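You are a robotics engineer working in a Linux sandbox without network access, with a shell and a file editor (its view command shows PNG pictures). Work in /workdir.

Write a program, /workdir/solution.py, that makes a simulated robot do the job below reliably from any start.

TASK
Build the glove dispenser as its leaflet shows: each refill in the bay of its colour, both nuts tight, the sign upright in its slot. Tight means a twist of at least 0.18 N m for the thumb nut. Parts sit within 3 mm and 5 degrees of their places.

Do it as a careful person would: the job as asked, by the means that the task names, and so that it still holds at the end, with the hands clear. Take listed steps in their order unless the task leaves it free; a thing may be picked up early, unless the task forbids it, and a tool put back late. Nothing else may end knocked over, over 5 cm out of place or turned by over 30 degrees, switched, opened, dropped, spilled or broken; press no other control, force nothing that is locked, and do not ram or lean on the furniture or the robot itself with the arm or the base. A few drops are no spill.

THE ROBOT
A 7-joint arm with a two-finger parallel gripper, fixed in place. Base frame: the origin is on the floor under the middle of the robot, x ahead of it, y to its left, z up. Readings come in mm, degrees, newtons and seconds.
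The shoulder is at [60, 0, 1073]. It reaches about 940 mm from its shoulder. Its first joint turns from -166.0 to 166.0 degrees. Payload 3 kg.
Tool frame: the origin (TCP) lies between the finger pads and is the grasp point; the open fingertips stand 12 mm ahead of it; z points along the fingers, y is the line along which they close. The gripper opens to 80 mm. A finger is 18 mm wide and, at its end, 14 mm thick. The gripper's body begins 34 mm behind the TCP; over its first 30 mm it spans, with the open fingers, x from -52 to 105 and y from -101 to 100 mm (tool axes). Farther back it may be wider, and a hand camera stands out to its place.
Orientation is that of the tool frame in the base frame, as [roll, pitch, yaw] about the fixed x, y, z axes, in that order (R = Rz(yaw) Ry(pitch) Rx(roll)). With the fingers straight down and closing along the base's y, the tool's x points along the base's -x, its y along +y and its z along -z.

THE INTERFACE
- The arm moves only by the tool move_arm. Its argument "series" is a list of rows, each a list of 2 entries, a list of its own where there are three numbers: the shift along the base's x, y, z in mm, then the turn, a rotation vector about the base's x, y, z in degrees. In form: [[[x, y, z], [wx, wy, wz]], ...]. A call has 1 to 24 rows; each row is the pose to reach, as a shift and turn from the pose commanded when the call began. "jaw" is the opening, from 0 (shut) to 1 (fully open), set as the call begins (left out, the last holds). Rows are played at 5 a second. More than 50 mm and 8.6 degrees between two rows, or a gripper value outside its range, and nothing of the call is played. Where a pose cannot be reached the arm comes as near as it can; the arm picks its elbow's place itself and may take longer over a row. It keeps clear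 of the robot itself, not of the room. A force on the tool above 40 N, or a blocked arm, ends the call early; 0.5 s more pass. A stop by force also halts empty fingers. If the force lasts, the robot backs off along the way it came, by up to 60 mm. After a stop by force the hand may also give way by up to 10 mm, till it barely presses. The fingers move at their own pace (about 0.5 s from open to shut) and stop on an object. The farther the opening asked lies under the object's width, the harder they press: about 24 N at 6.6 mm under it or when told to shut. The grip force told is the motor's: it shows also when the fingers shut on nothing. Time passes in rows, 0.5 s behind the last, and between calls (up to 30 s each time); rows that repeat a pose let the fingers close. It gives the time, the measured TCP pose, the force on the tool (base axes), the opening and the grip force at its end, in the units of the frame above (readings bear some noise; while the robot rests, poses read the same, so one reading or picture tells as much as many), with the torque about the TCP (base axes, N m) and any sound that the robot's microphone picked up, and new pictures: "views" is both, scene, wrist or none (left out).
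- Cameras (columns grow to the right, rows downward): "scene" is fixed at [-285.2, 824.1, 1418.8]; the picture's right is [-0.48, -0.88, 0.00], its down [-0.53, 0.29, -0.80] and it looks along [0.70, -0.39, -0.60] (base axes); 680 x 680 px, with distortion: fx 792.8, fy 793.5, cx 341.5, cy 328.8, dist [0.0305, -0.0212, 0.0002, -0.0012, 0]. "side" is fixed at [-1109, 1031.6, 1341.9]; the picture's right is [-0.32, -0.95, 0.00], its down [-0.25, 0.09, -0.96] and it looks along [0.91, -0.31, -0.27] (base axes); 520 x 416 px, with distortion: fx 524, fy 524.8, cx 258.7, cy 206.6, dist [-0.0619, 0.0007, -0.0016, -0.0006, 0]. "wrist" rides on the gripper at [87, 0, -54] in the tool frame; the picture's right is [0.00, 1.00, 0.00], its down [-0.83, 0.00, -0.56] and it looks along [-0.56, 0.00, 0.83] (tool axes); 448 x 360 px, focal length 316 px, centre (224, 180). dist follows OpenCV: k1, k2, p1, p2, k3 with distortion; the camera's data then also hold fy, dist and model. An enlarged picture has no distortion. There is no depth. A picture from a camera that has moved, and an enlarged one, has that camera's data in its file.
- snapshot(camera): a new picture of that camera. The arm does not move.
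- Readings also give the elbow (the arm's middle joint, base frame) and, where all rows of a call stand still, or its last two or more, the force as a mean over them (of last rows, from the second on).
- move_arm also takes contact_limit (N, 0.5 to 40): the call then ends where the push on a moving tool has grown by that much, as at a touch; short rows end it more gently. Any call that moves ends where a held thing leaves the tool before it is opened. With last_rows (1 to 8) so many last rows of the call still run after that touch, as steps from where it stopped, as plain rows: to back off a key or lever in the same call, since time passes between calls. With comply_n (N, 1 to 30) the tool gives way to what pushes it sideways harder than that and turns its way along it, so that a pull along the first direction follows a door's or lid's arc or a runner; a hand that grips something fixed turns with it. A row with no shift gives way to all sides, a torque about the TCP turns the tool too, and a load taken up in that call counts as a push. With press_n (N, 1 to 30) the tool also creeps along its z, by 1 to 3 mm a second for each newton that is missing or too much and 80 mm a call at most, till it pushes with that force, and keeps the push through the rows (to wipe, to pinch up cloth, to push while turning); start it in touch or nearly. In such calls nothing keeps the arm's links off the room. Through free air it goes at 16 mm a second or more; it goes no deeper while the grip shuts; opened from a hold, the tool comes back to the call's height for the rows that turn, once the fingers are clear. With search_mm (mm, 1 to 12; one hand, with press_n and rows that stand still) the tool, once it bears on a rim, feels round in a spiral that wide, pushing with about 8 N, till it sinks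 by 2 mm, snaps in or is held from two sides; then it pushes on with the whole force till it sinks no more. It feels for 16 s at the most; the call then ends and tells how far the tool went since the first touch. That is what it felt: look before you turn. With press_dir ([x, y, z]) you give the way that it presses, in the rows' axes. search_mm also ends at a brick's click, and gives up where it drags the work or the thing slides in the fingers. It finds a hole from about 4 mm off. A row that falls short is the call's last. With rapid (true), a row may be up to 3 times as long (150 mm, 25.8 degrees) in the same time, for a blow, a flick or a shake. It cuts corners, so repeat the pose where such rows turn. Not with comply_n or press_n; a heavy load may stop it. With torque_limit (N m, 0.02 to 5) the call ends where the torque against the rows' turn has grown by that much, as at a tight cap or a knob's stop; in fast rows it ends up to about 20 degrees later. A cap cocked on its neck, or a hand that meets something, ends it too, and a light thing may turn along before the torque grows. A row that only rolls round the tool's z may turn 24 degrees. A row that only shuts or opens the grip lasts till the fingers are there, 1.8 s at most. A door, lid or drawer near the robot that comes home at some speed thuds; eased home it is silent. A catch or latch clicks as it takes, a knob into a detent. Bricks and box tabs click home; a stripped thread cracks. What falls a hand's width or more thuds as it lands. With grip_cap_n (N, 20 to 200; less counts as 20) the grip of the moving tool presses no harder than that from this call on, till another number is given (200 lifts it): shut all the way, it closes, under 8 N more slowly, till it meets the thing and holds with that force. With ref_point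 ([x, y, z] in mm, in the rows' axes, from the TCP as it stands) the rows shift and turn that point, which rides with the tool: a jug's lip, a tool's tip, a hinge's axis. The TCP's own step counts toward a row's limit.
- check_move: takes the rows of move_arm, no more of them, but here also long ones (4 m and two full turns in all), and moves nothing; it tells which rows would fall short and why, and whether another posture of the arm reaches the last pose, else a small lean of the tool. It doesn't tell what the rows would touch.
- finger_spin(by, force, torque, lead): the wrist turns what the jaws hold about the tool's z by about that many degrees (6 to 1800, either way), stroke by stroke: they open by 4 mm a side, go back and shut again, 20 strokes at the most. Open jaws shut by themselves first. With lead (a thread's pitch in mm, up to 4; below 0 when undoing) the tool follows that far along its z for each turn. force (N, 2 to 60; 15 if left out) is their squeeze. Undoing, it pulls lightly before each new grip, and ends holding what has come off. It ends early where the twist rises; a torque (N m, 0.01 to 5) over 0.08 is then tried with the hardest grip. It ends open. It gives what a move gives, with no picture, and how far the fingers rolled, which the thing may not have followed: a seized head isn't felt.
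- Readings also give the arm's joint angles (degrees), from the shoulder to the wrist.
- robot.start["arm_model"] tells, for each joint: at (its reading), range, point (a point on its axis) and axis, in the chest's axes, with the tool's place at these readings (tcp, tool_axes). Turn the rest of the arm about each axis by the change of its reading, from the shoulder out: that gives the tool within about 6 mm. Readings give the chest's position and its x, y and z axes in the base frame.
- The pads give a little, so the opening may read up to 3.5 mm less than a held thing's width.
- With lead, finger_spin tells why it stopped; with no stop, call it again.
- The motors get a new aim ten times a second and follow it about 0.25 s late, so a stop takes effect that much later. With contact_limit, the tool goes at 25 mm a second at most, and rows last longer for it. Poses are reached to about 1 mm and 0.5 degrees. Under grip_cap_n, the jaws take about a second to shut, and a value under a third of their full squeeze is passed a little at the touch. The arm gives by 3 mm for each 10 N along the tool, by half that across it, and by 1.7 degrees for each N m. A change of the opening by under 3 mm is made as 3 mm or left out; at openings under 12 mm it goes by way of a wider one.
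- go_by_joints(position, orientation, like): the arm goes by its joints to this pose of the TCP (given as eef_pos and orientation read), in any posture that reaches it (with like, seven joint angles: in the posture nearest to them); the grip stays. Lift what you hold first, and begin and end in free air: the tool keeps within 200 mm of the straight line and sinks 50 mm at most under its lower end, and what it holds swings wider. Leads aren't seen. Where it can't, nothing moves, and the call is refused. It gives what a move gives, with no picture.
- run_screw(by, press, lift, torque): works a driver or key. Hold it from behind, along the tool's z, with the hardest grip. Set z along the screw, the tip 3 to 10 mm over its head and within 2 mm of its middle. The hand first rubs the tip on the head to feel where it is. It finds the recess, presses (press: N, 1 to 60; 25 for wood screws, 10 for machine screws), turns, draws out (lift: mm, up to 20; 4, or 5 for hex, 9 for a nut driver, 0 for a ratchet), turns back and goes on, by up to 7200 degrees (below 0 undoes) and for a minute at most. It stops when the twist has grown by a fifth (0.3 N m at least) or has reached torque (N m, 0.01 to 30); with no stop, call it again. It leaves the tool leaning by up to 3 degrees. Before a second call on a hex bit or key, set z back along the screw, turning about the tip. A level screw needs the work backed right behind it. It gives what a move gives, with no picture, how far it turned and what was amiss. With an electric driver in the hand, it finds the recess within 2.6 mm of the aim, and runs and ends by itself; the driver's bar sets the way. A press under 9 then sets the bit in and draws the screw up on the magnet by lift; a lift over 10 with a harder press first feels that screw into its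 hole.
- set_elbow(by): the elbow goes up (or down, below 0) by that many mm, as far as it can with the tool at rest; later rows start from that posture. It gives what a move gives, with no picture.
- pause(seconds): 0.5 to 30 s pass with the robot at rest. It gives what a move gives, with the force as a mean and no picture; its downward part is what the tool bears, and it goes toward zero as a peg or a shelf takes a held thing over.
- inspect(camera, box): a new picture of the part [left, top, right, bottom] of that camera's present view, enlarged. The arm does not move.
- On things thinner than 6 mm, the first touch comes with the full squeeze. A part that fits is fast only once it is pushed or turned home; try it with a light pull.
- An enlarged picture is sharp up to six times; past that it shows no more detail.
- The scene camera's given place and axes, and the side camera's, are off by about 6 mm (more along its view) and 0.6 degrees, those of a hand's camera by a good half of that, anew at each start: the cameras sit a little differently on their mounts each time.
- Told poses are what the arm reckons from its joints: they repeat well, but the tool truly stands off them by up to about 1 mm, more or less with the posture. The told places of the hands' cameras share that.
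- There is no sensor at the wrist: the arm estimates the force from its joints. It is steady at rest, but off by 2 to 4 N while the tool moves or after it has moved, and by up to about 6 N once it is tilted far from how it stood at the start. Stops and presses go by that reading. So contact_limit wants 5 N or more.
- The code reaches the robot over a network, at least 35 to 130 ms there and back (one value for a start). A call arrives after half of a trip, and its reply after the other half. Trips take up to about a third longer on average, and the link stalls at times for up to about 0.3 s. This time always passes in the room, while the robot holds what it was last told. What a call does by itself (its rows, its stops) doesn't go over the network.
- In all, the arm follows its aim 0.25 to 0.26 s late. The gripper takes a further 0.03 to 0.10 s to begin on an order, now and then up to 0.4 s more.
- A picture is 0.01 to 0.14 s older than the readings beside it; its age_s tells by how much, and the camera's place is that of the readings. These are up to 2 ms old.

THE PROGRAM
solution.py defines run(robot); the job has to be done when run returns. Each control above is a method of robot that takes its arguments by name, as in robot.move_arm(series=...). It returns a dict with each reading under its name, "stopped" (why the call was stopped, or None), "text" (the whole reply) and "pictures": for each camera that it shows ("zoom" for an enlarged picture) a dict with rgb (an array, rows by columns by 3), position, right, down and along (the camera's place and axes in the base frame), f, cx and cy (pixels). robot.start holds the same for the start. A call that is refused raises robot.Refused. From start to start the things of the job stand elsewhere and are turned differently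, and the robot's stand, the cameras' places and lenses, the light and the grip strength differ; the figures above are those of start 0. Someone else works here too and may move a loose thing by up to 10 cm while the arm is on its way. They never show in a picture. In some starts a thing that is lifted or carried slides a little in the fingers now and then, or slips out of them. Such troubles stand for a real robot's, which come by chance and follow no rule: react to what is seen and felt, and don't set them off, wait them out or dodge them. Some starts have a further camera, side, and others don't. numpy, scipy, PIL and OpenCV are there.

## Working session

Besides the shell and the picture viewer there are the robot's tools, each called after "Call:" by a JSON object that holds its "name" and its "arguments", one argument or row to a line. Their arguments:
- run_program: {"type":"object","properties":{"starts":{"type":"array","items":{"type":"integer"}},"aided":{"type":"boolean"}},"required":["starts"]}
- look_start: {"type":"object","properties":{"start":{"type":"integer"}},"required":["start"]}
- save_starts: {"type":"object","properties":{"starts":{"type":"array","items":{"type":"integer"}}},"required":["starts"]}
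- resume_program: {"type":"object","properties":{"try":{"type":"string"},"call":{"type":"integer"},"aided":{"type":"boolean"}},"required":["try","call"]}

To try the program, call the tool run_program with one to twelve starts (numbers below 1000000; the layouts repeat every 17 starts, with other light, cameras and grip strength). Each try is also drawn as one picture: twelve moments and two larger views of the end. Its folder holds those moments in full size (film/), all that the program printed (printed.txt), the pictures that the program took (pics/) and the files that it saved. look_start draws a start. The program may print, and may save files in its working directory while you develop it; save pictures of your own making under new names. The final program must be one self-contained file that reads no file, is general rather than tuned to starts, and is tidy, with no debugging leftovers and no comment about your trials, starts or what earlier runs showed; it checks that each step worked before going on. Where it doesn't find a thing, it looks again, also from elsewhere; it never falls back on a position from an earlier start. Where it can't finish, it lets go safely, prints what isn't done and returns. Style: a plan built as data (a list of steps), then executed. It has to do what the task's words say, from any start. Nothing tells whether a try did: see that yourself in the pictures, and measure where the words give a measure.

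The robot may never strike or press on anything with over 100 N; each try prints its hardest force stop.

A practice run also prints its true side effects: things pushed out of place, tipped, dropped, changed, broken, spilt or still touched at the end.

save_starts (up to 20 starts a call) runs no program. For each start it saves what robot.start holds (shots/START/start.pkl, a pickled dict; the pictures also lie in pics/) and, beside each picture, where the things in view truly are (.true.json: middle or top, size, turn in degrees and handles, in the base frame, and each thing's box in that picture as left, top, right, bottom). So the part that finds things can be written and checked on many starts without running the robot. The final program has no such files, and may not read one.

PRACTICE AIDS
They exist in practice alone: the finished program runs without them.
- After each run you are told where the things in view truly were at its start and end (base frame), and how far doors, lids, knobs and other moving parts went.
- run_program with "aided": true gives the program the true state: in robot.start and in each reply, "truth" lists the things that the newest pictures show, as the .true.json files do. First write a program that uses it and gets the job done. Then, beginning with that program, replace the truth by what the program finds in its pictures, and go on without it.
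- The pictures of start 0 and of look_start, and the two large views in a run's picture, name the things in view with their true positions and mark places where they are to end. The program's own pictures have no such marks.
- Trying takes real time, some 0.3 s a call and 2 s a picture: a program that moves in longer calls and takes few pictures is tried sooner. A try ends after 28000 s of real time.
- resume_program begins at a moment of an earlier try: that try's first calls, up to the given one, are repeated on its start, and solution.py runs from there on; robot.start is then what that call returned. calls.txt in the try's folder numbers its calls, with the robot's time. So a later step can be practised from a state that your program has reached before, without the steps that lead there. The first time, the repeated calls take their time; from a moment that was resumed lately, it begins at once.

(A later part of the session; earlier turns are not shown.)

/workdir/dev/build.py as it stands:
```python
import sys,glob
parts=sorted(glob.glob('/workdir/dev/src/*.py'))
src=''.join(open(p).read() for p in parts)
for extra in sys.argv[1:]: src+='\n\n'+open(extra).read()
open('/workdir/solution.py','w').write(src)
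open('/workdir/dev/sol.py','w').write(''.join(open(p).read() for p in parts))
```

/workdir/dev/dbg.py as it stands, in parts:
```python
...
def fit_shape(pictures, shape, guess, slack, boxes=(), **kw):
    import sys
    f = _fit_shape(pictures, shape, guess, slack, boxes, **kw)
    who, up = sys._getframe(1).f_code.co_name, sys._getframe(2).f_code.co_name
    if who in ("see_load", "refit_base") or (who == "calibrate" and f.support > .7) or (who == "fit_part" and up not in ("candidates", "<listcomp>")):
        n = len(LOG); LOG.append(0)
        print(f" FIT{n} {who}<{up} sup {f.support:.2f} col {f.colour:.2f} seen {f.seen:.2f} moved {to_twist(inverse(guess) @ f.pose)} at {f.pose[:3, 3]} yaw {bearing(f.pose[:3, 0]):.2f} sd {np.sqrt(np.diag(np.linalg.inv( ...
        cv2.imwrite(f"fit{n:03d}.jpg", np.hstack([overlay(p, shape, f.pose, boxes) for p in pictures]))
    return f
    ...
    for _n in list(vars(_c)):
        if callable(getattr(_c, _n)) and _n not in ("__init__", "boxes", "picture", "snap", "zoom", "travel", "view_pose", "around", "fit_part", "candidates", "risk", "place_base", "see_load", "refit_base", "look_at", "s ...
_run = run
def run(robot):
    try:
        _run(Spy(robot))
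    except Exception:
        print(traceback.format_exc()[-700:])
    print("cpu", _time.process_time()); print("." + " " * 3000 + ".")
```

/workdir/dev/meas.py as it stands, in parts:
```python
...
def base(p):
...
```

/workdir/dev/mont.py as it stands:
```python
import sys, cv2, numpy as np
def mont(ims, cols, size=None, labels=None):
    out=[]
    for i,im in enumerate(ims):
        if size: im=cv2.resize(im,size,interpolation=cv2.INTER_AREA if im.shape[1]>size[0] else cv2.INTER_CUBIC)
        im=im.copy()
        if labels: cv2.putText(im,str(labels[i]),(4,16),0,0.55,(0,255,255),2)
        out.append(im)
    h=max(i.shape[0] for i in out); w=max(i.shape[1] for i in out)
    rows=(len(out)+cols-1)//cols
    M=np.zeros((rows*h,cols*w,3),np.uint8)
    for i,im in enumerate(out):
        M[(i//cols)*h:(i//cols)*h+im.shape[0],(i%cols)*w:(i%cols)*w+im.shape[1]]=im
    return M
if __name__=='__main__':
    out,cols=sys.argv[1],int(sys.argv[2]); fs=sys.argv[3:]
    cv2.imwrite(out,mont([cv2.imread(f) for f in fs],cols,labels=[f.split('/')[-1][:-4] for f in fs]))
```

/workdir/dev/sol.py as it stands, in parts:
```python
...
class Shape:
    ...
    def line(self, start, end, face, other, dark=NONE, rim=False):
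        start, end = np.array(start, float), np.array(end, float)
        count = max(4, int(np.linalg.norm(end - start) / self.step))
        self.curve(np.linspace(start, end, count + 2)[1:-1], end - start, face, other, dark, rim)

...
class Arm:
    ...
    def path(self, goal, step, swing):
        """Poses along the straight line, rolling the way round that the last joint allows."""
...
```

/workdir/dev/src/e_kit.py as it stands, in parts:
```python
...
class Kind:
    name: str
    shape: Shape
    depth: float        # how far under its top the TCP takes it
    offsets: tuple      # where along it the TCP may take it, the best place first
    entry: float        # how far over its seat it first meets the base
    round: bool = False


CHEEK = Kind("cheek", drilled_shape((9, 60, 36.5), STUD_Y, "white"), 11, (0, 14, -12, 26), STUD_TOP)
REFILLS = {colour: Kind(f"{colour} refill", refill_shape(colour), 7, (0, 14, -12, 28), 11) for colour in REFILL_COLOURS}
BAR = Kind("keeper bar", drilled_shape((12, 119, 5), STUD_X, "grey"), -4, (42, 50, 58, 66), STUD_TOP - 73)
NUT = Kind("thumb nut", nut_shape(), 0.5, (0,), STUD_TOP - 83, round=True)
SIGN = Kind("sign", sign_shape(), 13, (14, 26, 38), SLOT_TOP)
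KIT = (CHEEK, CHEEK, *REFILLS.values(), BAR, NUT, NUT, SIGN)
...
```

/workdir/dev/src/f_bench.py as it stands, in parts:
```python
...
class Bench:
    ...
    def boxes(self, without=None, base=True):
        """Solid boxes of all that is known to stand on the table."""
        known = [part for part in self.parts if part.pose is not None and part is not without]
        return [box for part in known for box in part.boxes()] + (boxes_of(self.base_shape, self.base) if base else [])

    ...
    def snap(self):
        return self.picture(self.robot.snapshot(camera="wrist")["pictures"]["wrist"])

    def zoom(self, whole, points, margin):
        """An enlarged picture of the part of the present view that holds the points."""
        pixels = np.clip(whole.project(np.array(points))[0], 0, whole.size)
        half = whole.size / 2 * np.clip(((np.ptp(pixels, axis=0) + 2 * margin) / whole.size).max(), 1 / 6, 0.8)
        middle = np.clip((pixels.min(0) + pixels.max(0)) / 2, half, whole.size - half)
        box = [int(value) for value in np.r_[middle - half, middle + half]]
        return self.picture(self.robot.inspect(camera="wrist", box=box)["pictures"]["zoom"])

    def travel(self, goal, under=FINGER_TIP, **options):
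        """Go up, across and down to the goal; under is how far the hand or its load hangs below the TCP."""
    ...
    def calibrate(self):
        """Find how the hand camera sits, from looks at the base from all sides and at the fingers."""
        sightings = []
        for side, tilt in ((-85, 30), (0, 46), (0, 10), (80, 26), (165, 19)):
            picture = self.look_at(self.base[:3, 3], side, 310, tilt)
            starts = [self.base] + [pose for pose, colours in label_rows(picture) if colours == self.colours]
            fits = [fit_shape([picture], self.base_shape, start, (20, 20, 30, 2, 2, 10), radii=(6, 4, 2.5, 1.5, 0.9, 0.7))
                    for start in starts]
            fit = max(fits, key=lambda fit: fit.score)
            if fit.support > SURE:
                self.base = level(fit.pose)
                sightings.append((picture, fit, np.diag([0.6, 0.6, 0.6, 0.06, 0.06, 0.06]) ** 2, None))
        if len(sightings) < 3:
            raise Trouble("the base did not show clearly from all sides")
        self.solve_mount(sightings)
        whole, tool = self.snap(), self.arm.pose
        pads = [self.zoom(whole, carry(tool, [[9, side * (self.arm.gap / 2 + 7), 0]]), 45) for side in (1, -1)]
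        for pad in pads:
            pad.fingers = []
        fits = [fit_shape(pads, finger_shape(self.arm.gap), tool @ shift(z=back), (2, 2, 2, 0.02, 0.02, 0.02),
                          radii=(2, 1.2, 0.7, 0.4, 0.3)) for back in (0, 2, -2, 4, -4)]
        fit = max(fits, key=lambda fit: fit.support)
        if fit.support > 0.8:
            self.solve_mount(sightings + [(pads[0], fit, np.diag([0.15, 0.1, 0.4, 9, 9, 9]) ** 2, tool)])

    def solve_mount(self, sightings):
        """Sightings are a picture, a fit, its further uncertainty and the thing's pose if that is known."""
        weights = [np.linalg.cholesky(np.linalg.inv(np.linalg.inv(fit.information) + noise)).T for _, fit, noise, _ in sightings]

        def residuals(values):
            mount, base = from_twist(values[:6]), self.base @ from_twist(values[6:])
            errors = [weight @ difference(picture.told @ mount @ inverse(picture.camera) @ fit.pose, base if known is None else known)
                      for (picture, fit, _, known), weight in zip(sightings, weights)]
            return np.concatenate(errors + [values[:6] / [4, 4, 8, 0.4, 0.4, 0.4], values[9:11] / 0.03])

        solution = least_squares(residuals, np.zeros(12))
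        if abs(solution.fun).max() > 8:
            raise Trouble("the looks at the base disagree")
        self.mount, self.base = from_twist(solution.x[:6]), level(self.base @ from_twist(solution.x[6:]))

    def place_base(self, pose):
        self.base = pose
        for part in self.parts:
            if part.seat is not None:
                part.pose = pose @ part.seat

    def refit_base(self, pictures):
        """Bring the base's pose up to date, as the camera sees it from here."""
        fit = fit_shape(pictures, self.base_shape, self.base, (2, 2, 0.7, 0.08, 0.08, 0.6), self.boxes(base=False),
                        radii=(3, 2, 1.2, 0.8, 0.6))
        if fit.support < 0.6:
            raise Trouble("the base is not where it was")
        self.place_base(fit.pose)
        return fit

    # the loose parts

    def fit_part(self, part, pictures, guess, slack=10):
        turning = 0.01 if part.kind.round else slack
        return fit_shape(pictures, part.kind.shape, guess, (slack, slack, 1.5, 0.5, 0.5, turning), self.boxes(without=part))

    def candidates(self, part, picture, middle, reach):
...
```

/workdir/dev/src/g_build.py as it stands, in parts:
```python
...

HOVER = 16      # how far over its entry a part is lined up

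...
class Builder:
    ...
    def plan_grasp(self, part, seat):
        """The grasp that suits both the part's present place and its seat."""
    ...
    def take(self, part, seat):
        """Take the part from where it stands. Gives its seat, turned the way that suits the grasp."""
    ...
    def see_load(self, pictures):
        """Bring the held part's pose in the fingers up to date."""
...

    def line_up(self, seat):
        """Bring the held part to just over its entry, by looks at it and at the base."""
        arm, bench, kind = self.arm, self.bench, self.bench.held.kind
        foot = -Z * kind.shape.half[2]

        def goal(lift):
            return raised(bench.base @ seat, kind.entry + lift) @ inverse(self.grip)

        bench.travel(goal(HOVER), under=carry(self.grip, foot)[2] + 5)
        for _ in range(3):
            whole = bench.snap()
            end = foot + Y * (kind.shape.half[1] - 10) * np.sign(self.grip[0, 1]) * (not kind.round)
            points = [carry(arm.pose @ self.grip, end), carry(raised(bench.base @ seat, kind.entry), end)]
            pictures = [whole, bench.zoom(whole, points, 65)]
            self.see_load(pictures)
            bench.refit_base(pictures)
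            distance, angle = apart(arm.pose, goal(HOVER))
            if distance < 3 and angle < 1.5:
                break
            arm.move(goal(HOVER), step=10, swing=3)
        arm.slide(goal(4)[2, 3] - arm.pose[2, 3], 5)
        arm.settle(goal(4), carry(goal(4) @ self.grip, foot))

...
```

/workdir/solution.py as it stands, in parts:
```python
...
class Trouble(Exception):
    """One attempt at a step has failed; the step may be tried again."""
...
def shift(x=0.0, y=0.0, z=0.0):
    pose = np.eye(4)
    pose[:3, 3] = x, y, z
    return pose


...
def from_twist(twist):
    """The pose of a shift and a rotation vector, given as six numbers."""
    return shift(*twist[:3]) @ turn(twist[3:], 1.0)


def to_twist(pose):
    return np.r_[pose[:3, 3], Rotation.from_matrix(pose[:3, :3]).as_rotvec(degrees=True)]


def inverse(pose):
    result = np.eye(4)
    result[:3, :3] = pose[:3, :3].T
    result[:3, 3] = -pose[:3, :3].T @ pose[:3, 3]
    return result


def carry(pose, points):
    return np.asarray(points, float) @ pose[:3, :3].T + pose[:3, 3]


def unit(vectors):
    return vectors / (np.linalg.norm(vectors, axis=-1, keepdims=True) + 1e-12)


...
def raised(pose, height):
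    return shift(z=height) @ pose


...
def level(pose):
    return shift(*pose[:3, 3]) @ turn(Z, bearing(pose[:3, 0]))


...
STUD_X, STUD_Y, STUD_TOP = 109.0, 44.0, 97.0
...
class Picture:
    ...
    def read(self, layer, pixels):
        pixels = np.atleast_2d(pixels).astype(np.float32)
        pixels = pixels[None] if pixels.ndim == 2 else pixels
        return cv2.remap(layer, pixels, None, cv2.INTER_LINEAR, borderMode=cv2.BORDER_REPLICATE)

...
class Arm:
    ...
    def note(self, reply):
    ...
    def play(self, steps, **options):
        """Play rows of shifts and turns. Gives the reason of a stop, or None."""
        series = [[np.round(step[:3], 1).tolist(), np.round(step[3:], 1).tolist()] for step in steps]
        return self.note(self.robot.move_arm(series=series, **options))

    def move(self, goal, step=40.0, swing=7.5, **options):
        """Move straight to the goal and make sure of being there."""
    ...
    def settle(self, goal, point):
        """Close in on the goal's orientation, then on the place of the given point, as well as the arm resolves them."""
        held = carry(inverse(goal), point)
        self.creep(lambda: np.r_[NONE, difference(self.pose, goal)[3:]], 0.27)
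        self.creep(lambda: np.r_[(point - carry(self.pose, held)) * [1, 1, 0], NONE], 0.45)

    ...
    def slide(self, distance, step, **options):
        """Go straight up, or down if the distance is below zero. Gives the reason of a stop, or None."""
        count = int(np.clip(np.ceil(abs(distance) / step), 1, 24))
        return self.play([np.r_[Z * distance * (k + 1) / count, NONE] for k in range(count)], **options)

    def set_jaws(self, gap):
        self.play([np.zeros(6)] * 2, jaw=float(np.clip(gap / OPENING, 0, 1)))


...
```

View /workdir/v/a.png

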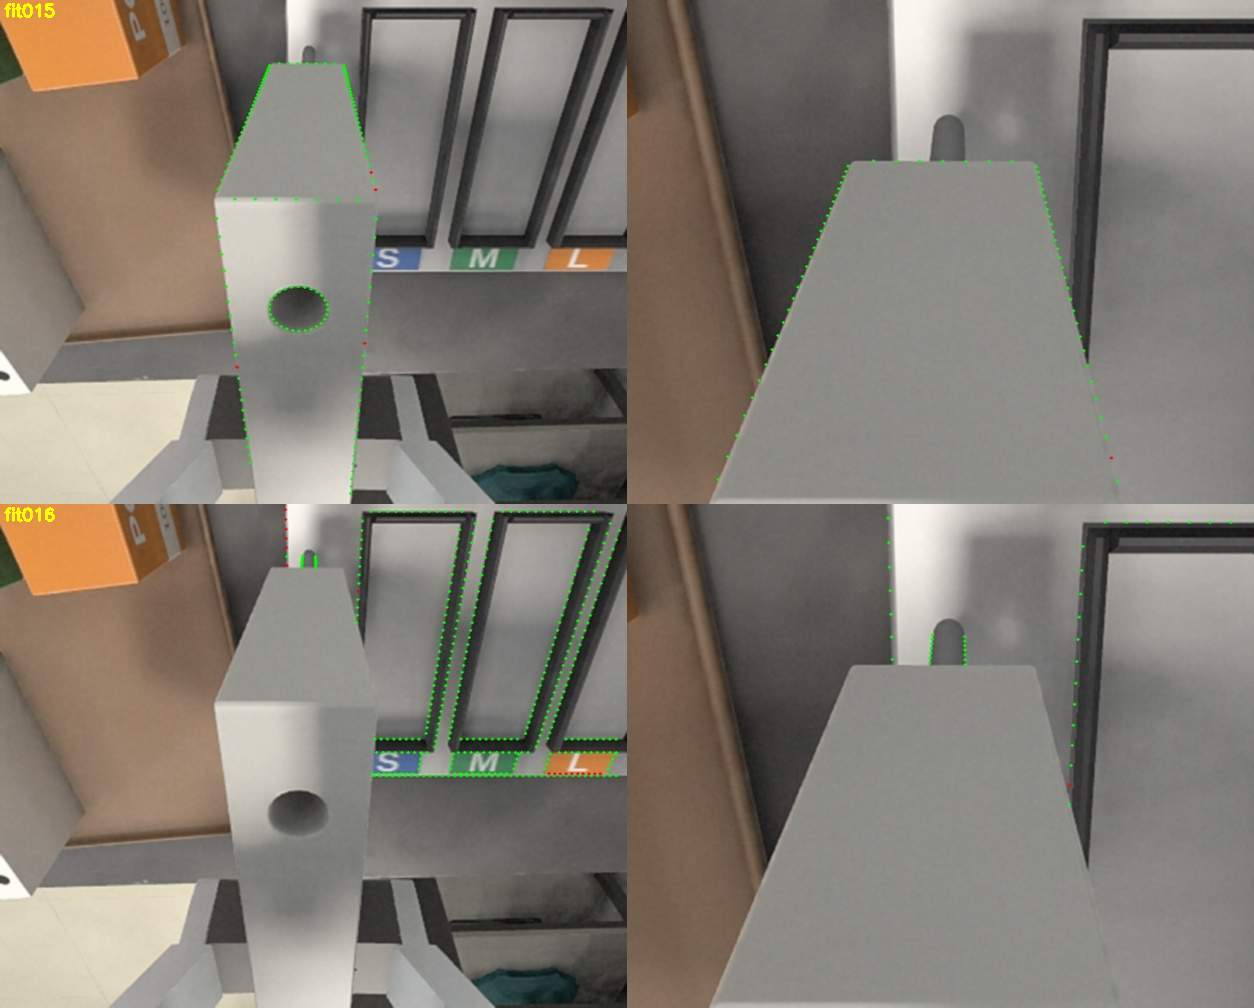

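```bash
cd /workdir && python - <<'EOF'
import re
def sub(f,a,b,n=1):
    s=open(f).read(); assert a in s,(f,a); open(f,'w').write(s.replace(a,b,n))
sub('dev/src/f_bench.py',"values[9:11] / 0.03])","values[9:11] / 0.3])")
sub('dev/src/f_bench.py',"self.mount, self.base = from_twist(solution.x[:6]), level(self.base @ from_twist(solution.x[6:]))","self.mount, self.base = from_twist(solution.x[:6]), self.base @ from_twist(solution.x[6:])")
sub('dev/src/f_bench.py',"""        self.solve_mount(sightings)
""","""        self.solve_mount(sightings)
        self.base = level(self.base)
""")
sub('dev/src/f_bench.py',"""        self.place_base(fit.pose)
        return fit
""","""        self.place_base(fit.pose)

    def refine_base(self, close_ups):
        \"\"\"Shift the base's pose so that it is right for the spot that the enlarged pictures show.\"\"\"
        fit = fit_shape(close_ups, self.base_shape, self.base, (1, 1, 0.4, 0.01, 0.01, 0.01), self.boxes(base=False),
                        radii=(1.2, 0.8, 0.5, 0.4))
        if fit.support > 0.6:
            self.place_base(fit.pose)
""")
sub('dev/src/e_kit.py',"""    round: bool = False""","""    standoffs: tuple    # how far it is held back from its seat for the looks at the entry
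    round: bool = False""")
sub('dev/src/e_kit.py',"(0, 14, -12, 26), STUD_TOP)","(0, 14, -12, 26), STUD_TOP, (26,))")
sub('dev/src/e_kit.py',"(0, 14, -12, 28), 11)","(0, 14, -12, 28), 11, (16,))")
sub('dev/src/e_kit.py',"STUD_TOP - 73)","STUD_TOP - 73, (0,))")
sub('dev/src/e_kit.py',"STUD_TOP - 83, round","STUD_TOP - 83, (55, 0), round")
sub('dev/src/e_kit.py',"SLOT_TOP)","SLOT_TOP, (20,))")
s=open('dev/src/g_build.py').read()
a=s.index("    def line_up"); b=s.index("def run(robot)")
s=s[:a]+'''    def over_seat(self, seat, height, back=0.0):
        """The tool's pose that holds the part at a height over its seat, and back from the camera's side."""
        tool = self.bench.base @ raised(seat, height) @ inverse(self.grip)
        return shift(*(-back * unit(tool[:3, 0] * [1, 1, 0]))) @ tool

    def off_seat(self, seat):
        """The held part's shift and turn from its seat, in the seat's axes."""
        return to_twist(inverse(self.bench.base @ seat) @ self.arm.pose @ self.grip)

    def line_up(self, seat):
        """Bring the held part over its entry, by looks at it and at the base."""
        arm, bench, kind = self.arm, self.bench, self.bench.held.kind
        foot = -Z * kind.shape.half[2]
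        end = foot + Y * (kind.shape.half[1] - 10) * np.sign(self.grip[0, 1]) * (not kind.round)
        high = bench.carrying_height(self.grip, kind) - seat[2, 3] - bench.base[2, 3] - (inverse(self.grip))[2, 3]
        bench.travel(self.over_seat(seat, high, kind.standoffs[0]), under=carry(self.grip, foot)[2] + 5)
        whole = bench.snap()
        self.see_load([whole])
        bench.refit_base([whole])
        close_ups = []
        for back in kind.standoffs:
            arm.move(self.over_seat(seat, kind.entry + HOVER, back), step=20, swing=4)
            whole = bench.snap()
            points = [carry(arm.pose @ self.grip, end), carry(bench.base @ raised(seat, kind.entry), end)]
            close_ups.append(bench.zoom(whole, points[back > 40:], 50))
            self.see_load([whole, close_ups[-1]])
            bench.refit_base([whole, close_ups[-1]])
            close_ups[-1].fingers += bench.held.boxes()
        bench.held.pose = None
        bench.refine_base(close_ups)

    def insert(self, seat):
        """Lower the held part until it bears. Gives how far over its seat it has stopped."""
        arm, bench, kind = self.arm, self.bench, self.bench.held.kind
        foot = -Z * kind.shape.half[2]
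        goal = self.over_seat(seat, kind.entry + 4)
        arm.move(raised(goal, 4), step=15, swing=3)
        arm.slide(goal[2, 3] - arm.pose[2, 3], 4)
        arm.settle(goal, carry(goal @ self.grip, foot))
        print("AIM", self.off_seat(seat))
        stop = arm.slide(-10, 2, contact_limit=10)
        print("OFF", self.off_seat(seat))
        if not stop and not kind.round:
            stop = arm.slide(-self.off_seat(seat)[2] - 3, 4, contact_limit=10)
            print("OFF", self.off_seat(seat))
        for _ in range(3):
            self.see_load([bench.snap()])
            print("OFF", self.off_seat(seat))
            if self.off_seat(seat)[2] < 2 or kind.round:
                break
            arm.play([np.zeros(6)] * 5, press_n=10, search_mm=3, press_dir=[0, 0, -1])
            print("OFF", self.off_seat(seat))
        return self.off_seat(seat)[2]

    def let_go(self):
        part = self.bench.held
        part.pose, self.bench.held = self.arm.pose @ self.grip, None
        self.arm.set_jaws(2 * part.kind.shape.half[0] + 6)
        self.arm.slide(50, 8)

    def fit(self, kind, seat):
        bench = self.bench
        loose = [part for part in bench.parts if part.kind is kind and part.seat is None]
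        part = min(loose, key=lambda part: self.plan_grasp(part, seat).cost)
        seat = self.take(part, seat)
        self.line_up(seat)
        height = self.insert(seat)
        print(kind.name, "height", height)
        if kind.round:
            for _ in range(5):
                self.arm.note(self.robot.finger_spin(by=1800, lead=1.0, torque=0.3))
                print("OFF", self.off_seat(seat))
                if "twist" in self.arm.reply["text"]:
                    break
        elif height > 3:
            raise Trouble("not in")
        self.let_go()
        part.seat, part.pose = seat, bench.base @ seat


'''+s[b:]
s=s.replace("""        high = bench.carrying_height(self.grip, kind) - seat[2, 3] - bench.base[2, 3] - (inverse(self.grip))[2, 3]
""","""        high = 155 - seat[2, 3] + kind.shape.half[2]
""")
s=s.replace("HOVER = 16 ","HOVER = 12 ")
open('dev/src/g_build.py','w').write(s)
sub('dev/dbg.py','("see_load", "refit_base") or','("see_load", "refit_base", "refine_base") or')
sub('dev/dbg.py','"see_load", "refit_base", "look_at"','"see_load", "refit_base", "refine_base", "over_seat", "off_seat", "look_at"')
EOF
python dev/build.py dev/dbg.py && python -c "import ast;ast.parse(open('/workdir/solution.py').read())"
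```

```text
(no output)
```

Call:
{"name": "run_program", "arguments": {
  "starts": [0],
  "aided": true
}}

```text
start 0: the program ran to its end; ended at 230 s after 171 calls; force stops 0; side effects: none; picture: runs/014_start0/film.png
truly, at the start (base frame, mm): dispenser base middle [435.0, 480.0, 774.0], turned -47.0 degrees; side cheek middle [195.0, 643.0, 760.0], turned -41.0 degrees; side cheek middle [255.0, 591.0, 760.0], turned -41.0 degrees; blue glove refill middle [277.0, 778.0, 760.0], turned -41.0 degrees; green glove refill middle [327.0, 735.0, 760.0], turned -41.0 degrees; orange glove refill middle [377.0, 692.0, 760.0], turned -41.0 degrees; keeper bar middle [622.0, 351.0, 729.0], turned 37.0 degrees; gloves sign middle [730.0, 315.0, 791.0], turned 37.0 degrees; thumb nut middle [626.0, 245.0, 731.0], turned -53.0 degrees; thumb nut middle [578.0, 209.0, 731.0], turned -53.0 degrees
truly, at the end (base frame, mm): dispenser base middle [435.0, 479.0, 774.0], turned -47.0 degrees; side cheek middle [509.0, 400.0, 768.0], turned 133.0 degrees; side cheek middle [361.0, 559.0, 768.0], turned 132.0 degrees; blue glove refill middle [393.0, 523.0, 768.0], turned -47.0 degrees; green glove refill middle [434.0, 479.0, 768.0], turned -47.0 degrees; orange glove refill middle [475.0, 434.0, 768.0], turned -47.0 degrees; keeper bar middle [622.0, 351.0, 729.0], turned 37.0 degrees; gloves sign middle [730.0, 315.0, 791.0], turned 37.0 degrees; thumb nut middle [626.0, 245.0, 731.0], turned -53.0 degrees; thumb nut middle [578.0, 209.0, 731.0], turned -53.0 degrees; dispenser fittings tray middle [651.0, 313.0, 729.0], turned -53.0 degrees; refill tray middle [276.0, 676.0, 725.0], turned -41.0 degrees; glove dispenser leaflet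 middle [862.0, 561.0, 853.0], turned -45.0 degrees
truly, parts that move: upper organiser drawer slides from 0 (shut) to 145 (open) mm: 0 at the start, 0 to 0 on the way, 0 at the end; lower organiser drawer slides from 0 (shut) to 145 (open) mm: 0 at the start, 0 to 0 on the way, 0 at the end
                                                                                                                                                                                                                                                                                                                                                                                                                                                                                                                                                                                                                                                                                                                                                                                                                                                                                                                                                                                                                                                                                                                                                                                                                                                                                                                                                                                                                                                                                                                                                                                                                                                                                                                                                                                                                                                                                                                                                                                                                                                                                                                                                                                       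                                                                                                                                                                                                                                                                                                                                                                                                           .
```

```bash
cd /workdir && cat > dev/lg.sh <<'EOF'
#!/bin/bash
# lg.sh run [pattern]
grep -v '^\s*$' /workdir/runs/$1*/printed.txt | sed 's/  */ /g' | grep -E "${2:-.}" | cut -c1-${3:-200}
EOF
chmod +x dev/lg.sh; dev/lg.sh 014 "FIT(1[2-9]|[2-9][0-9])|AIM|OFF|MOUNT|^> (fit|insert)|^!|TEXT|height|limit': 10|Trace|Error" 190 | tail -120
```

```text
 MOUNT [ 2.81 3.29 1.23 0.29 -0.03 0.03] BASE [433.97 482.81 731.67] -47.4717834461688
> fit cheek
 FIT12 see_load<line_up sup 0.97 col 1.00 seen 0.63 moved [-0.53 1.76 -0.05 -0.15 0.19 0.27] at [342.29 546.61 923.72] yaw -47.66 sd [0.18 0.17 0.31 0.15 0.17 0.22]
 FIT13 refit_base<line_up sup 0.95 col 1.00 seen 0.39 moved [ 1.18 -1.42 0.56 0.03 -0.06 -0. ] at [433.72 480.98 732.23] yaw -47.47 sd [0.07 0.15 0.27 0.07 0.06 0.05]
 FIT14 see_load<line_up sup 0.92 col 1.00 seen 0.63 moved [-0.08 -0.01 -0.35 -0.03 0.03 -0.08] at [339.82 543.93 876.37] yaw -47.14 sd [0.14 0.14 0.26 0.11 0.12 0.18]
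 FIT15 refit_base<line_up sup 0.93 col 1.00 seen 0.36 moved [-0.39 0.16 0.08 -0.02 0.06 0.16] at [433.57 481.37 732.31] yaw -47.32 sd [0.06 0.12 0.21 0.06 0.04 0.04]
 FIT16 refine_base<line_up sup 0.93 col 1.00 seen 0.13 moved [ 0.03 -0. 0.01 -0. 0. -0. ] at [433.59 481.35 732.31] yaw -47.32 sd [0.05 0.06 0.18 0.01 0.01 0.01]
> insert
AIM [ -0.03 0.33 101.31 -0.11 0. 0.18]
 #41 t62 move_a 5 [[-0.0, -0.0, -10.0], [0.0, 0.0, 0.0]] {'contact_limit': 10} -> [359.0, 560.5, 885.0] F[-0.4, -0.5, -0.5] g18.1/24.4 q7 -132.6 ez 1260 
OFF [ 0.08 0.58 91.01 -0.11 0. 0.18]
 #42 t63 move_a 24 [[-0.0, -0.0, -94.0], [0.0, 0.0, 0.0]] {'contact_limit': 10} -> [358.0, 560.5, 876.5] F[-0.2, -1.2, -1.4] g18.1/23.7 q7 -132.3 ez 1256 stopped in row 5: the force on the t
 TEXT wrist_torque: [0.07, -0.17, -0.02] | stopped in row 5: the force on the tool changed by as much as was asked; the commanded pose now lies on the row's line, as far along as the tool go
OFF [-0.6 -0.19 82.51 -0.11 0. 0.08]
 FIT17 see_load<insert sup 0.94 col 1.00 seen 0.63 moved [ 0.1 0.51 0.17 0.28 -0.33 -0.01] at [359.13 561.88 851.34] yaw -47.25 sd [0.16 0.19 0.34 0.16 0.17 0.22]
OFF [-0.51 0.32 82.69 0.17 -0.33 0.07]
OFF [-0.4 0.3 2.99 0.17 -0.23 0.07]
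 FIT18 see_load<insert sup 0.78 col 1.00 seen 0.63 moved [ 0.17 -0.35 0.06 -0.08 -0.12 0.04] at [359.36 561.55 771.7 ] yaw -47.21 sd [0.18 0.18 0.37 0.17 0.19 0.21]
OFF [-0.23 -0.05 3.04 0.09 -0.35 0.11]
 TEXT mean force: [0.54, -1.64, 6.32] | wrist_torque: [0.14, 0.14, 0.01] | the tool went since the first touch: [-0.7, -2.1, -0.2] | stopped in row 5: it sank and bears again, or is held fro
OFF [ 0.38 -1.78 0.06 0.29 -0.25 -0.39]
 FIT19 see_load<insert sup 0.75 col 1.00 seen 0.64 moved [-0.04 0. -0.03 -0.24 0.21 0.05] at [358.48 559.96 768.68] yaw -47.66 sd [0.19 0.17 0.38 0.16 0.16 0.22]
OFF [ 0.34 -1.78 0.03 0.05 -0.04 -0.34]
cheek height 0.02623886582580326
> fit cheek
 FIT20 fit_part<take sup 1.00 col 1.00 seen 0.96 moved [ 1.32 0.88 0.04 -0.29 0.06 -0.12] at [192.39 646.68 760.44] yaw 139.20 sd [0.12 0.11 0.14 0.14 0.17 0.08]
 FIT21 see_load<line_up sup 0.99 col 1.00 seen 0.65 moved [ 0.09 1.89 0.24 -0.17 0.39 0.05] at [489.25 384.56 923.49] yaw -47.35 sd [0.18 0.18 0.29 0.15 0.15 0.23]
 FIT22 refit_base<line_up sup 0.95 col 0.72 seen 0.33 moved [ 1.26 0.39 -0.74 0.05 -0.04 -0.07] at [434.73 480.69 731.58] yaw -47.38 sd [0.16 0.07 0.28 0.06 0.07 0.05]
 FIT23 see_load<line_up sup 1.00 col 1.00 seen 0.65 moved [-0.25 0.04 -0.02 -0.09 -0.03 -0.14] at [488.01 383.53 877.78] yaw -47.49 sd [0.13 0.14 0.23 0.11 0.1 0.18]
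 FIT24 refit_base<line_up sup 0.96 col 0.85 seen 0.31 moved [-0.54 -0.27 0.93 0.03 -0.04 0.04] at [434.16 480.91 732.51] yaw -47.35 sd [0.11 0.05 0.2 0.05 0.05 0.04]
 FIT25 refine_base<line_up sup 1.00 col 0.61 seen 0.11 moved [ 0.05 -0.03 -0.02 -0. -0. 0. ] at [434.18 480.85 732.5 ] yaw -47.35 sd [0.06 0.05 0.17 0.01 0.01 0.01]
> insert
AIM [ -0.11 0.22 100.98 -0.17 0.01 -0.14]
 #77 t120 move_a 5 [[-0.0, -0.0, -10.0], [0.0, 0.0, 0.0]] {'contact_limit': 10} -> [505.6, 398.8, 884.9] F[1.2, -0.5, -2.3] g18.1/23.8 q7 -156.2 ez 1303 
OFF [-0.06 -0.04 91.18 -0.17 0.01 -0.14]
 #78 t126 move_a 24 [[-0.0, -0.0, -94.2], [0.0, 0.0, 0.0]] {'contact_limit': 10} -> [506.0, 399.6, 793.1] F[1.4, -0.1, 0.5] g18.1/24.0 q7 -151.0 ez 1256 stopped in row 24: the force on the t
 TEXT wrist_torque: [-0.08, -0.11, -0.07] | stopped in row 24: the force on the tool changed by as much as was asked; the commanded pose now lies on the row's line, as far along as the tool 
OFF [-0.68 0.31 -0.62 -0.17 0.11 -0.14]
 FIT26 see_load<insert sup 0.84 col 1.00 seen 0.65 moved [ 0.05 0.07 0.45 0.01 -0.25 -0.01] at [507.68 401.34 769.13] yaw -47.50 sd [0.17 0.18 0.34 0.16 0.17 0.21]
OFF [-0.62 0.38 -0.17 -0.16 -0.14 -0.15]
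cheek height -0.17070401619719888
> fit blue refill
 FIT27 fit_part<take sup 1.00 col 1.00 seen 1.00 moved [ 0.02 0.25 0.54 -0.12 0.23 -0.15] at [275.99 782.12 760.23] yaw 139.07 sd [0.14 0.14 0.18 0.18 0.19 0.13]
 FIT28 see_load<line_up sup 0.98 col 1.00 seen 0.54 moved [ 1.2 0.23 -0.59 0.44 0.4 -0.28] at [403.26 536.02 921.23] yaw 132.09 sd [0.21 0.18 0.22 0.19 0.18 0.24]
 FIT29 refit_base<line_up sup 0.88 col 1.00 seen 0.44 moved [-1.69 0.55 -1.19 -0. -0.01 0.13] at [433.45 482.47 731.3 ] yaw -47.22 sd [0.09 0.07 0.18 0.07 0.06 0.06]
 FIT30 see_load<line_up sup 1.00 col 1.00 seen 0.54 moved [ 0.27 -0.02 -0.29 0.14 0.07 0.02] at [403.66 538.11 791.16] yaw 133.11 sd [0.17 0.15 0.21 0.14 0.14 0.24]
 FIT31 refit_base<line_up sup 0.83 col 1.00 seen 0.24 moved [-1.21 -0.19 0.73 -0.01 0.01 0.02] at [432.48 483.23 732.03] yaw -47.20 sd [0.07 0.08 0.11 0.07 0.06 0.06]
 FIT32 refine_base<line_up sup 0.87 col 0.50 seen 0.07 moved [-0.24 -0.14 -0.24 0. -0. -0. ] at [432.22 483.31 731.79] yaw -47.20 sd [0.09 0.08 0.25 0.01 0.01 0.01]
> insert
AIM [ 0.16 -0.38 14.84 -0.14 0.01 -0.19]
 #117 t169 move_a 5 [[-0.0, -0.0, -10.0], [0.0, 0.0, 0.0]] {'contact_limit': 10} -> [372.2, 506.3, 802.7] F[0.9, -0.7, -0.1] g40.0/23.6 q7 25.0 ez 1295 
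OFF [-0.38 -0.26 5.08 -0.24 0.01 -0.19]
 #118 t170 move_a 3 [[-0.0, -0.0, -8.1], [0.0, 0.0, 0.0]] {'contact_limit': 10} -> [372.8, 506.4, 798.0] F[1.8, -1.3, 5.8] g40.0/24.0 q7 24.9 ez 1291 
OFF [-0.59 -0.64 0.29 -0.04 -0.19 -0.18]
 FIT33 see_load<insert sup 0.99 col 1.00 seen 0.54 moved [-0.04 -0.59 1.3 -1.7 0.19 0.04] at [392.58 527.66 769.21] yaw 132.65 sd [0.19 0.19 0.22 0.18 0.17 0.24]
OFF [-0.64 -1.23 1.59 -1.73 0. -0.15]
blue refill height 1.5873395643186043
> fit green refill
 FIT34 fit_part<take sup 0.99 col 0.97 seen 1.00 moved [ 0.92 -0.78 -0.59 0.52 -0.05 0.03] at [326.05 739.52 760.43] yaw 139.04 sd [0.15 0.12 0.18 0.17 0.2 0.14]
 FIT35 see_load<line_up sup 1.00 col 1.00 seen 0.61 moved [ 1.47 0.49 -0.23 0.48 0.37 -0.27] at [441.46 493.57 922.98] yaw 132.87 sd [0.15 0.14 0.19 0.18 0.16 0.19]
 FIT36 refit_base<line_up sup 0.79 col 0.50 seen 0.25 moved [ 1.58 -0.89 1.19 0.01 -0.01 0.64] at [432.63 481.54 732.98] yaw -46.56 sd [0.14 0.13 0.17 0.08 0.08 0.07]
 FIT37 see_load<line_up sup 0.99 col 0.99 seen 0.61 moved [-0.33 0.62 0.01 -0.28 0.17 -0.11] at [444.49 492.9 791.92] yaw 133.26 sd [0.13 0.1 0.18 0.15 0.14 0.17]
 FIT38 refit_base<line_up sup 0.91 col 0.50 seen 0.20 moved [-0.45 1.32 -1.43 0.02 -0.01 -0.83] at [433.29 482.78 731.55] yaw -47.39 sd [0.06 0.06 0.14 0.08 0.07 0.06]
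 FIT39 refine_base<line_up sup 0.90 col 0.50 seen 0.07 moved [-0.08 -0.33 -0.44 0. 0. 0. ] at [432.99 482.61 731.11] yaw -47.39 sd [0.07 0.07 0.21 0.01 0.01 0.01]
> insert
AIM [ 0.31 -0.34 14.86 0.31 -0.14 0.16]
 #143 t198 move_a 5 [[-0.0, -0.0, -10.0], [0.0, 0.0, 0.0]] {'contact_limit': 10} -> [425.0, 472.4, 800.4] F[2.6, 0.9, -0.7] g40.0/23.7 q7 17.6 ez 1292 
OFF [-0.23 -0.16 4.56 0.31 -0.14 0.16]
 #144 t199 move_a 2 [[-0.0, -0.0, -7.6], [0.0, 0.0, 0.0]] {'contact_limit': 10} -> [425.2, 472.5, 796.4] F[0.9, 0.0, 6.2] g40.0/24.2 q7 17.6 ez 1289 
OFF [-0.28 -0.31 0.54 0.41 -0.13 0.16]
 FIT40 see_load<insert sup 0.98 col 1.00 seen 0.61 moved [ 0.25 -1.14 0.88 -1.4 -0.02 -0.08] at [433.85 483.52 768.53] yaw 132.69 sd [0.15 0.14 0.22 0.16 0.15 0.19]
OFF [-0.04 -1.45 1.41 -0.99 -0.15 0.08]
green refill height 1.4124463077009715
> fit orange refill
 FIT41 fit_part<take sup 1.00 col 0.90 seen 1.00 moved [ 0.97 0.85 0.06 -0.01 -0.03 -0.11] at [375.52 695.66 759.56] yaw 139.14 sd [0.11 0.14 0.17 0.19 0.19 0.14]
 FIT42 see_load<line_up sup 0.95 col 0.90 seen 0.68 moved [ 1.28 0.01 0.17 -0.21 0.27 -0.14] at [483.17 450.2 922.53] yaw 132.20 sd [0.12 0.11 0.16 0.16 0.18 0.15]
 FIT43 refit_base<line_up sup 0.98 col 0.50 seen 0.05 moved [ 1.33 -0.29 0.18 -0. -0. 0.05] at [433.67 481.44 731.29] yaw -47.35 sd [0.36 0.53 0.6 0.08 0.08 0.46]
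 FIT44 see_load<line_up sup 1.00 col 0.83 seen 0.68 moved [ 0.16 0.11 -0.31 0.04 -0.02 -0.06] at [485.93 448.51 790.11] yaw 132.64 sd [0.09 0.1 0.17 0.14 0.11 0.15]
 FIT45 refit_base<line_up sup 0.93 col 0.50 seen 0.03 moved [-1.72 -0.01 0.37 -0. -0.01 -0.06] at [432.49 482.7 731.65] yaw -47.40 sd [1.48 1.36 0.26 0.08 0.08 0.29]
 FIT46 refine_base<line_up sup 0.75 col 0.50 seen 0.03 moved [-0. -0. 0.01 -0. -0. 0. ] at [432.49 482.7 731.66] yaw -47.40 sd [0.74 0.68 0.22 0.01 0.01 0.01]
> insert
AIM [-0.02 0.23 14.15 -0.07 0.25 0.04]
 #167 t226 move_a 5 [[-0.0, -0.0, -10.0], [0.0, 0.0, 0.0]] {'contact_limit': 10} -> [474.7, 437.3, 801.6] F[3.1, 2.7, -0.6] g40.0/23.8 q7 12.0 ez 1290 
OFF [-0.03 -0.46 5.05 -0.27 0.25 0.04]
 #168 t227 move_a 3 [[-0.0, -0.0, -8.0], [0.0, 0.0, 0.0]] {'contact_limit': 10} -> [475.2, 437.2, 796.1] F[3.5, 1.6, 3.8] g40.0/23.9 q7 12.0 ez 1287 
OFF [-0.38 -0.63 -0.45 -0.07 0.15 0.04]
 FIT47 see_load<insert sup 0.95 col 0.86 seen 0.68 moved [ 0.19 -0.92 0.99 -0.91 -0.08 -0.03] at [474.14 439.41 768.41] yaw 132.61 sd [0.17 0.18 0.22 0.24 0.21 0.21]
OFF [-0.18 -1.55 0.54 -0.98 0.07 0.01]
orange refill height 0.5396395543116306
> fit keeper bar
! plan_grasp: no room to take the keeper bar
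! fit: no room to take the keeper bar
```

```bash
cd /workdir && dev/lg.sh 014 "PARTS" 900; dev/lg.sh 014 | grep -n "fit blue" -A22 | cut -c1-170; python dev/mont.py v/a.png 1 runs/014_start0/fit015.jpg runs/014_start0/fit045.jpg runs/014_start0/fit038.jpg
```

```text
 PARTS [('cheek', [254.4, 594.2, 760.5]), ('cheek', [194.0, 646.5, 760.4]), ('blue refill', [276.2, 782.3, 759.7]), ('green refill', [326.2, 738.3, 761.0]), ('orange refill', [376.8, 695.7, 759.5]), ('keeper bar', [622.4, 355.1, 730.5]), ('thumb nut', [627.5, 247.7, 733.4]), ('thumb nut', [579.0, 212.2, 733.3]), ('sign', [728.3, 316.4, 793.3])]
124:> fit blue refill
125- GRASP blue refill cost 3.50 gap 48.0 grip [ 0. 28. 29.] pitch 0 posture [16.64 26.21] [208.81 15.74]
126-> take blue refill
127- GRASP blue refill cost 3.50 gap 48.0 grip [ 0. 28. 29.] pitch 0 posture [16.64 26.21] [208.81 15.74]
128- #82 t130 move_a 2 [[0.0, 0.0, 52.1], [0.0, 0.0, 0.0]] -> [506.1, 398.5, 895.5] F[2.8, 1.6, 0.0] g24.0/0.1 q7 -156.9 ez 1308 
129- #83 t135 move_a 22 [[-227.5, 332.4, -0.9], [1.1, -0.0, -158.8]] {'jaw': 1.0} -> [278.9, 731.4, 894.3] F[1.4, -1.0, -0.3] g79.9/0.0 q7 17.8 ez 1202 
130- #84 t136 move_a 2 [[-20.7, 30.2, -0.1], [0.0, -0.1, -14.4]] {'jaw': 1.0} -> [257.9, 761.9, 893.9] F[0.8, 0.6, 1.4] g79.9/0.0 q7 32.0 ez 1164 
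131- #85 t137 move_a 2 [[-0.0, -0.8, -45.2], [0.2, -0.1, -0.1]] {'jaw': 1.0} -> [257.9, 760.3, 848.3] F[0.5, 0.1, -0.6] g79.9/0.0 q7 32.4 ez 1149 
132- FIT27 fit_part<take sup 1.00 col 1.00 seen 1.00 moved [ 0.02 0.25 0.54 -0.12 0.23 -0.15] at [275.99 782.12 760.23] yaw 139.07 sd [0.14 0.14 0.18 0.18 0.19 0.13]
133- GRASP blue refill cost 3.43 gap 48.0 grip [ 0. 28. 29.] pitch 0 posture [16.89 26.37] [208.81 15.74]
134- #87 t138 move_a 2 [[-0.3, 0.7, -32.1], [-0.2, 0.1, -0.3]] {'jaw': np.float64(0.6)} -> [257.3, 761.7, 816.4] F[1.9, 0.2, -0.2] g47.8/0.0 q7 32.6 ez 1128 
135- #88 t139 move_a 2 [[0.2, -0.4, -0.0], [0.0, 0.0, 0.0]] -> [257.5, 761.5, 816.9] F[2.1, 0.1, -0.1] g47.8/0.0 q7 32.6 ez 1129 
136- #89 t140 move_a 2 [[0.1, -0.3, -0.0], [0.0, 0.0, 0.0]] -> [257.7, 760.2, 816.9] F[1.8, 0.1, -0.3] g47.8/0.2 q7 32.7 ez 1131 
137- #90 t141 move_a 2 [[-0.0, 0.5, -0.0], [0.0, 0.0, 0.0]] -> [257.7, 760.2, 816.7] F[1.7, 0.1, -0.4] g47.8/0.0 q7 32.7 ez 1131 
138- #91 t142 move_a 2 [[-0.0, 0.5, -0.0], [0.0, 0.0, 0.0]] -> [257.4, 761.6, 816.9] F[2.8, -0.4, -0.5] g47.8/0.0 q7 32.6 ez 1129 
139- #92 t143 move_a 2 [[0.1, -0.4, -0.0], [0.0, 0.0, 0.0]] -> [257.4, 761.6, 817.0] F[2.9, -0.3, -0.3] g47.8/0.1 q7 32.6 ez 1129 
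140- #93 t144 move_a 2 [[0.1, -0.4, -0.0], [0.0, 0.0, 0.0]] -> [258.1, 760.8, 816.5] F[2.7, 0.1, 0.0] g47.8/0.2 q7 32.6 ez 1129 
141- #94 t146 move_a 6 [[-0.0, -0.0, -27.3], [0.0, 0.0, 0.0]] {'contact_limit': 7} -> [257.9, 760.7, 790.1] F[1.6, 0.1, 0.1] g47.8/0.0 q7 32.5 ez 1113 
142- #95 t147 move_a 2 [[0.0, 0.0, 0.0], [0.0, 0.0, 0.0]] {'jaw': 0.0} -> [257.9, 760.6, 789.9] F[1.9, 0.1, 0.0] g40.2/24.5 q7 32.5 ez 1113 
143- #96 t148 move_a 5 [[0.0, 0.0, 25.0], [0.0, 0.0, 0.0]] -> [257.9, 760.6, 814.8] F[0.8, -0.7, -1.5] g40.2/24.2 q7 32.5 ez 1129 
144-> line_up
145- #97 t150 move_a 5 [[0.0, 0.0, 138.4], [0.0, 0.0, 0.0]] -> [257.7, 760.8, 953.8] F[2.7, -0.8, -1.7] g40.2/23.8 q7 31.7 ez 1183 
146- #98 t152 move_a 7 [[125.9, -244.7, -1.0], [0.1, -0.2, -6.4]] -> [383.5, 516.0, 951.3] F[0.3, -0.2, -2.2] g40.2/23.9 q7 20.7 ez 1347 
```

View /workdir/v/a.png

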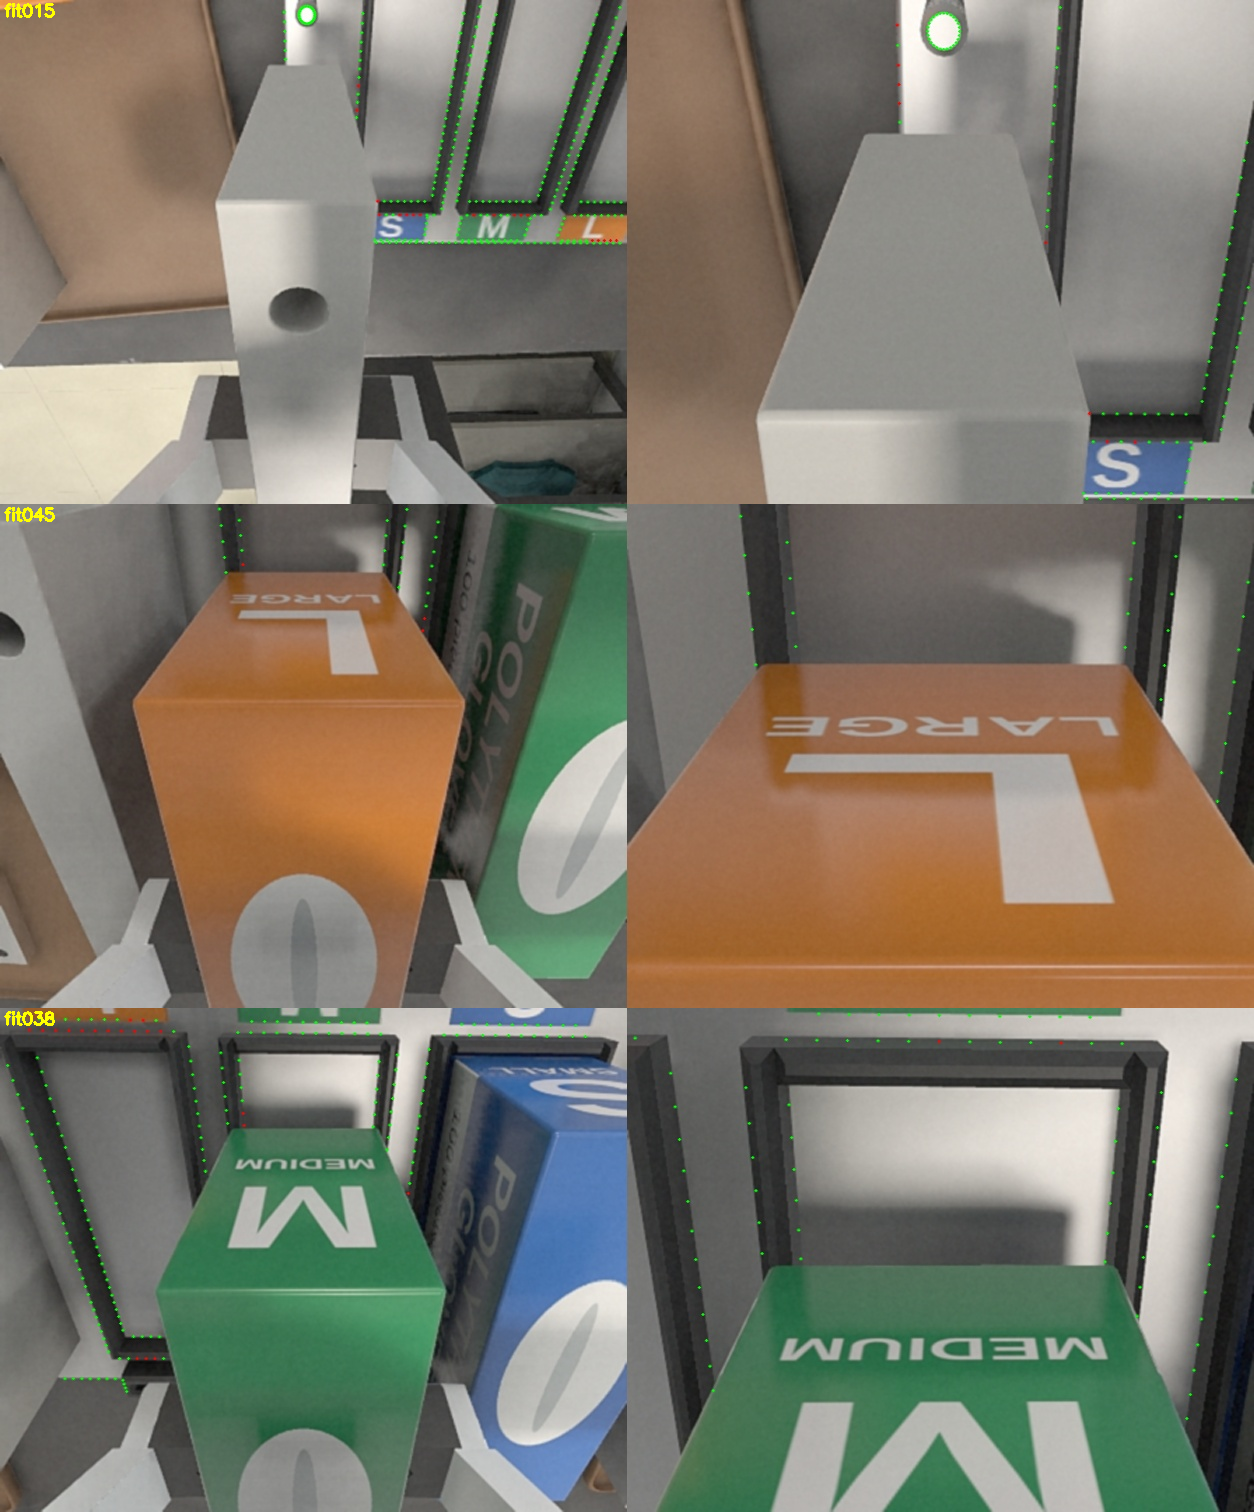

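```bash
cd /workdir && ls runs/014_start0/pics | grep png | tr '\n' ' '; python - <<'EOF'
import sys; sys.path.insert(0,'dev')
from draw import *
fs=sorted(glob.glob('runs/014_start0/pics/*_wrist.png'))
ims=[];L=[]
for f in fs[5:]:
    im=cv2.imread(f)[250:330,90:345]
    im=cv2.resize((255*(im/255.)**.6).astype(np.uint8),None,fx=2,fy=2,interpolation=cv2.INTER_CUBIC)
    cv2.line(im,(int((216.07-90)*2),0),(int((216.07-90)*2),160),(0,0,255),1)
    ims.append(im);L.append(f[-13:-10])
cv2.imwrite('v/a.png',mont(ims,3,labels=L))
EOF
```

```text
000_scene.png 000_side.png 000_wrist.png 001_scene.png 003_wrist.png 006_wrist.png 008_wrist.png 011_wrist.png 013_wrist.png 014_wrist.png 015_zoom.png 016_zoom.png 019_wrist.png 022_wrist.png 024_wrist.png 028_wrist.png 041_wrist.png 043_wrist.png 044_zoom.png 052_wrist.png 055_wrist.png 058_wrist.png 066_wrist.png 086_wrist.png 088_wrist.png 089_zoom.png 096_wrist.png 105_wrist.png 120_wrist.png 122_wrist.png 123_zoom.png 142_wrist.png 149_wrist.png 157_wrist.png 159_wrist.png 160_zoom.png 171_wrist.png 177_wrist.png 186_wrist.png 188_wrist.png 189_zoom.png 197_wrist.png 
```

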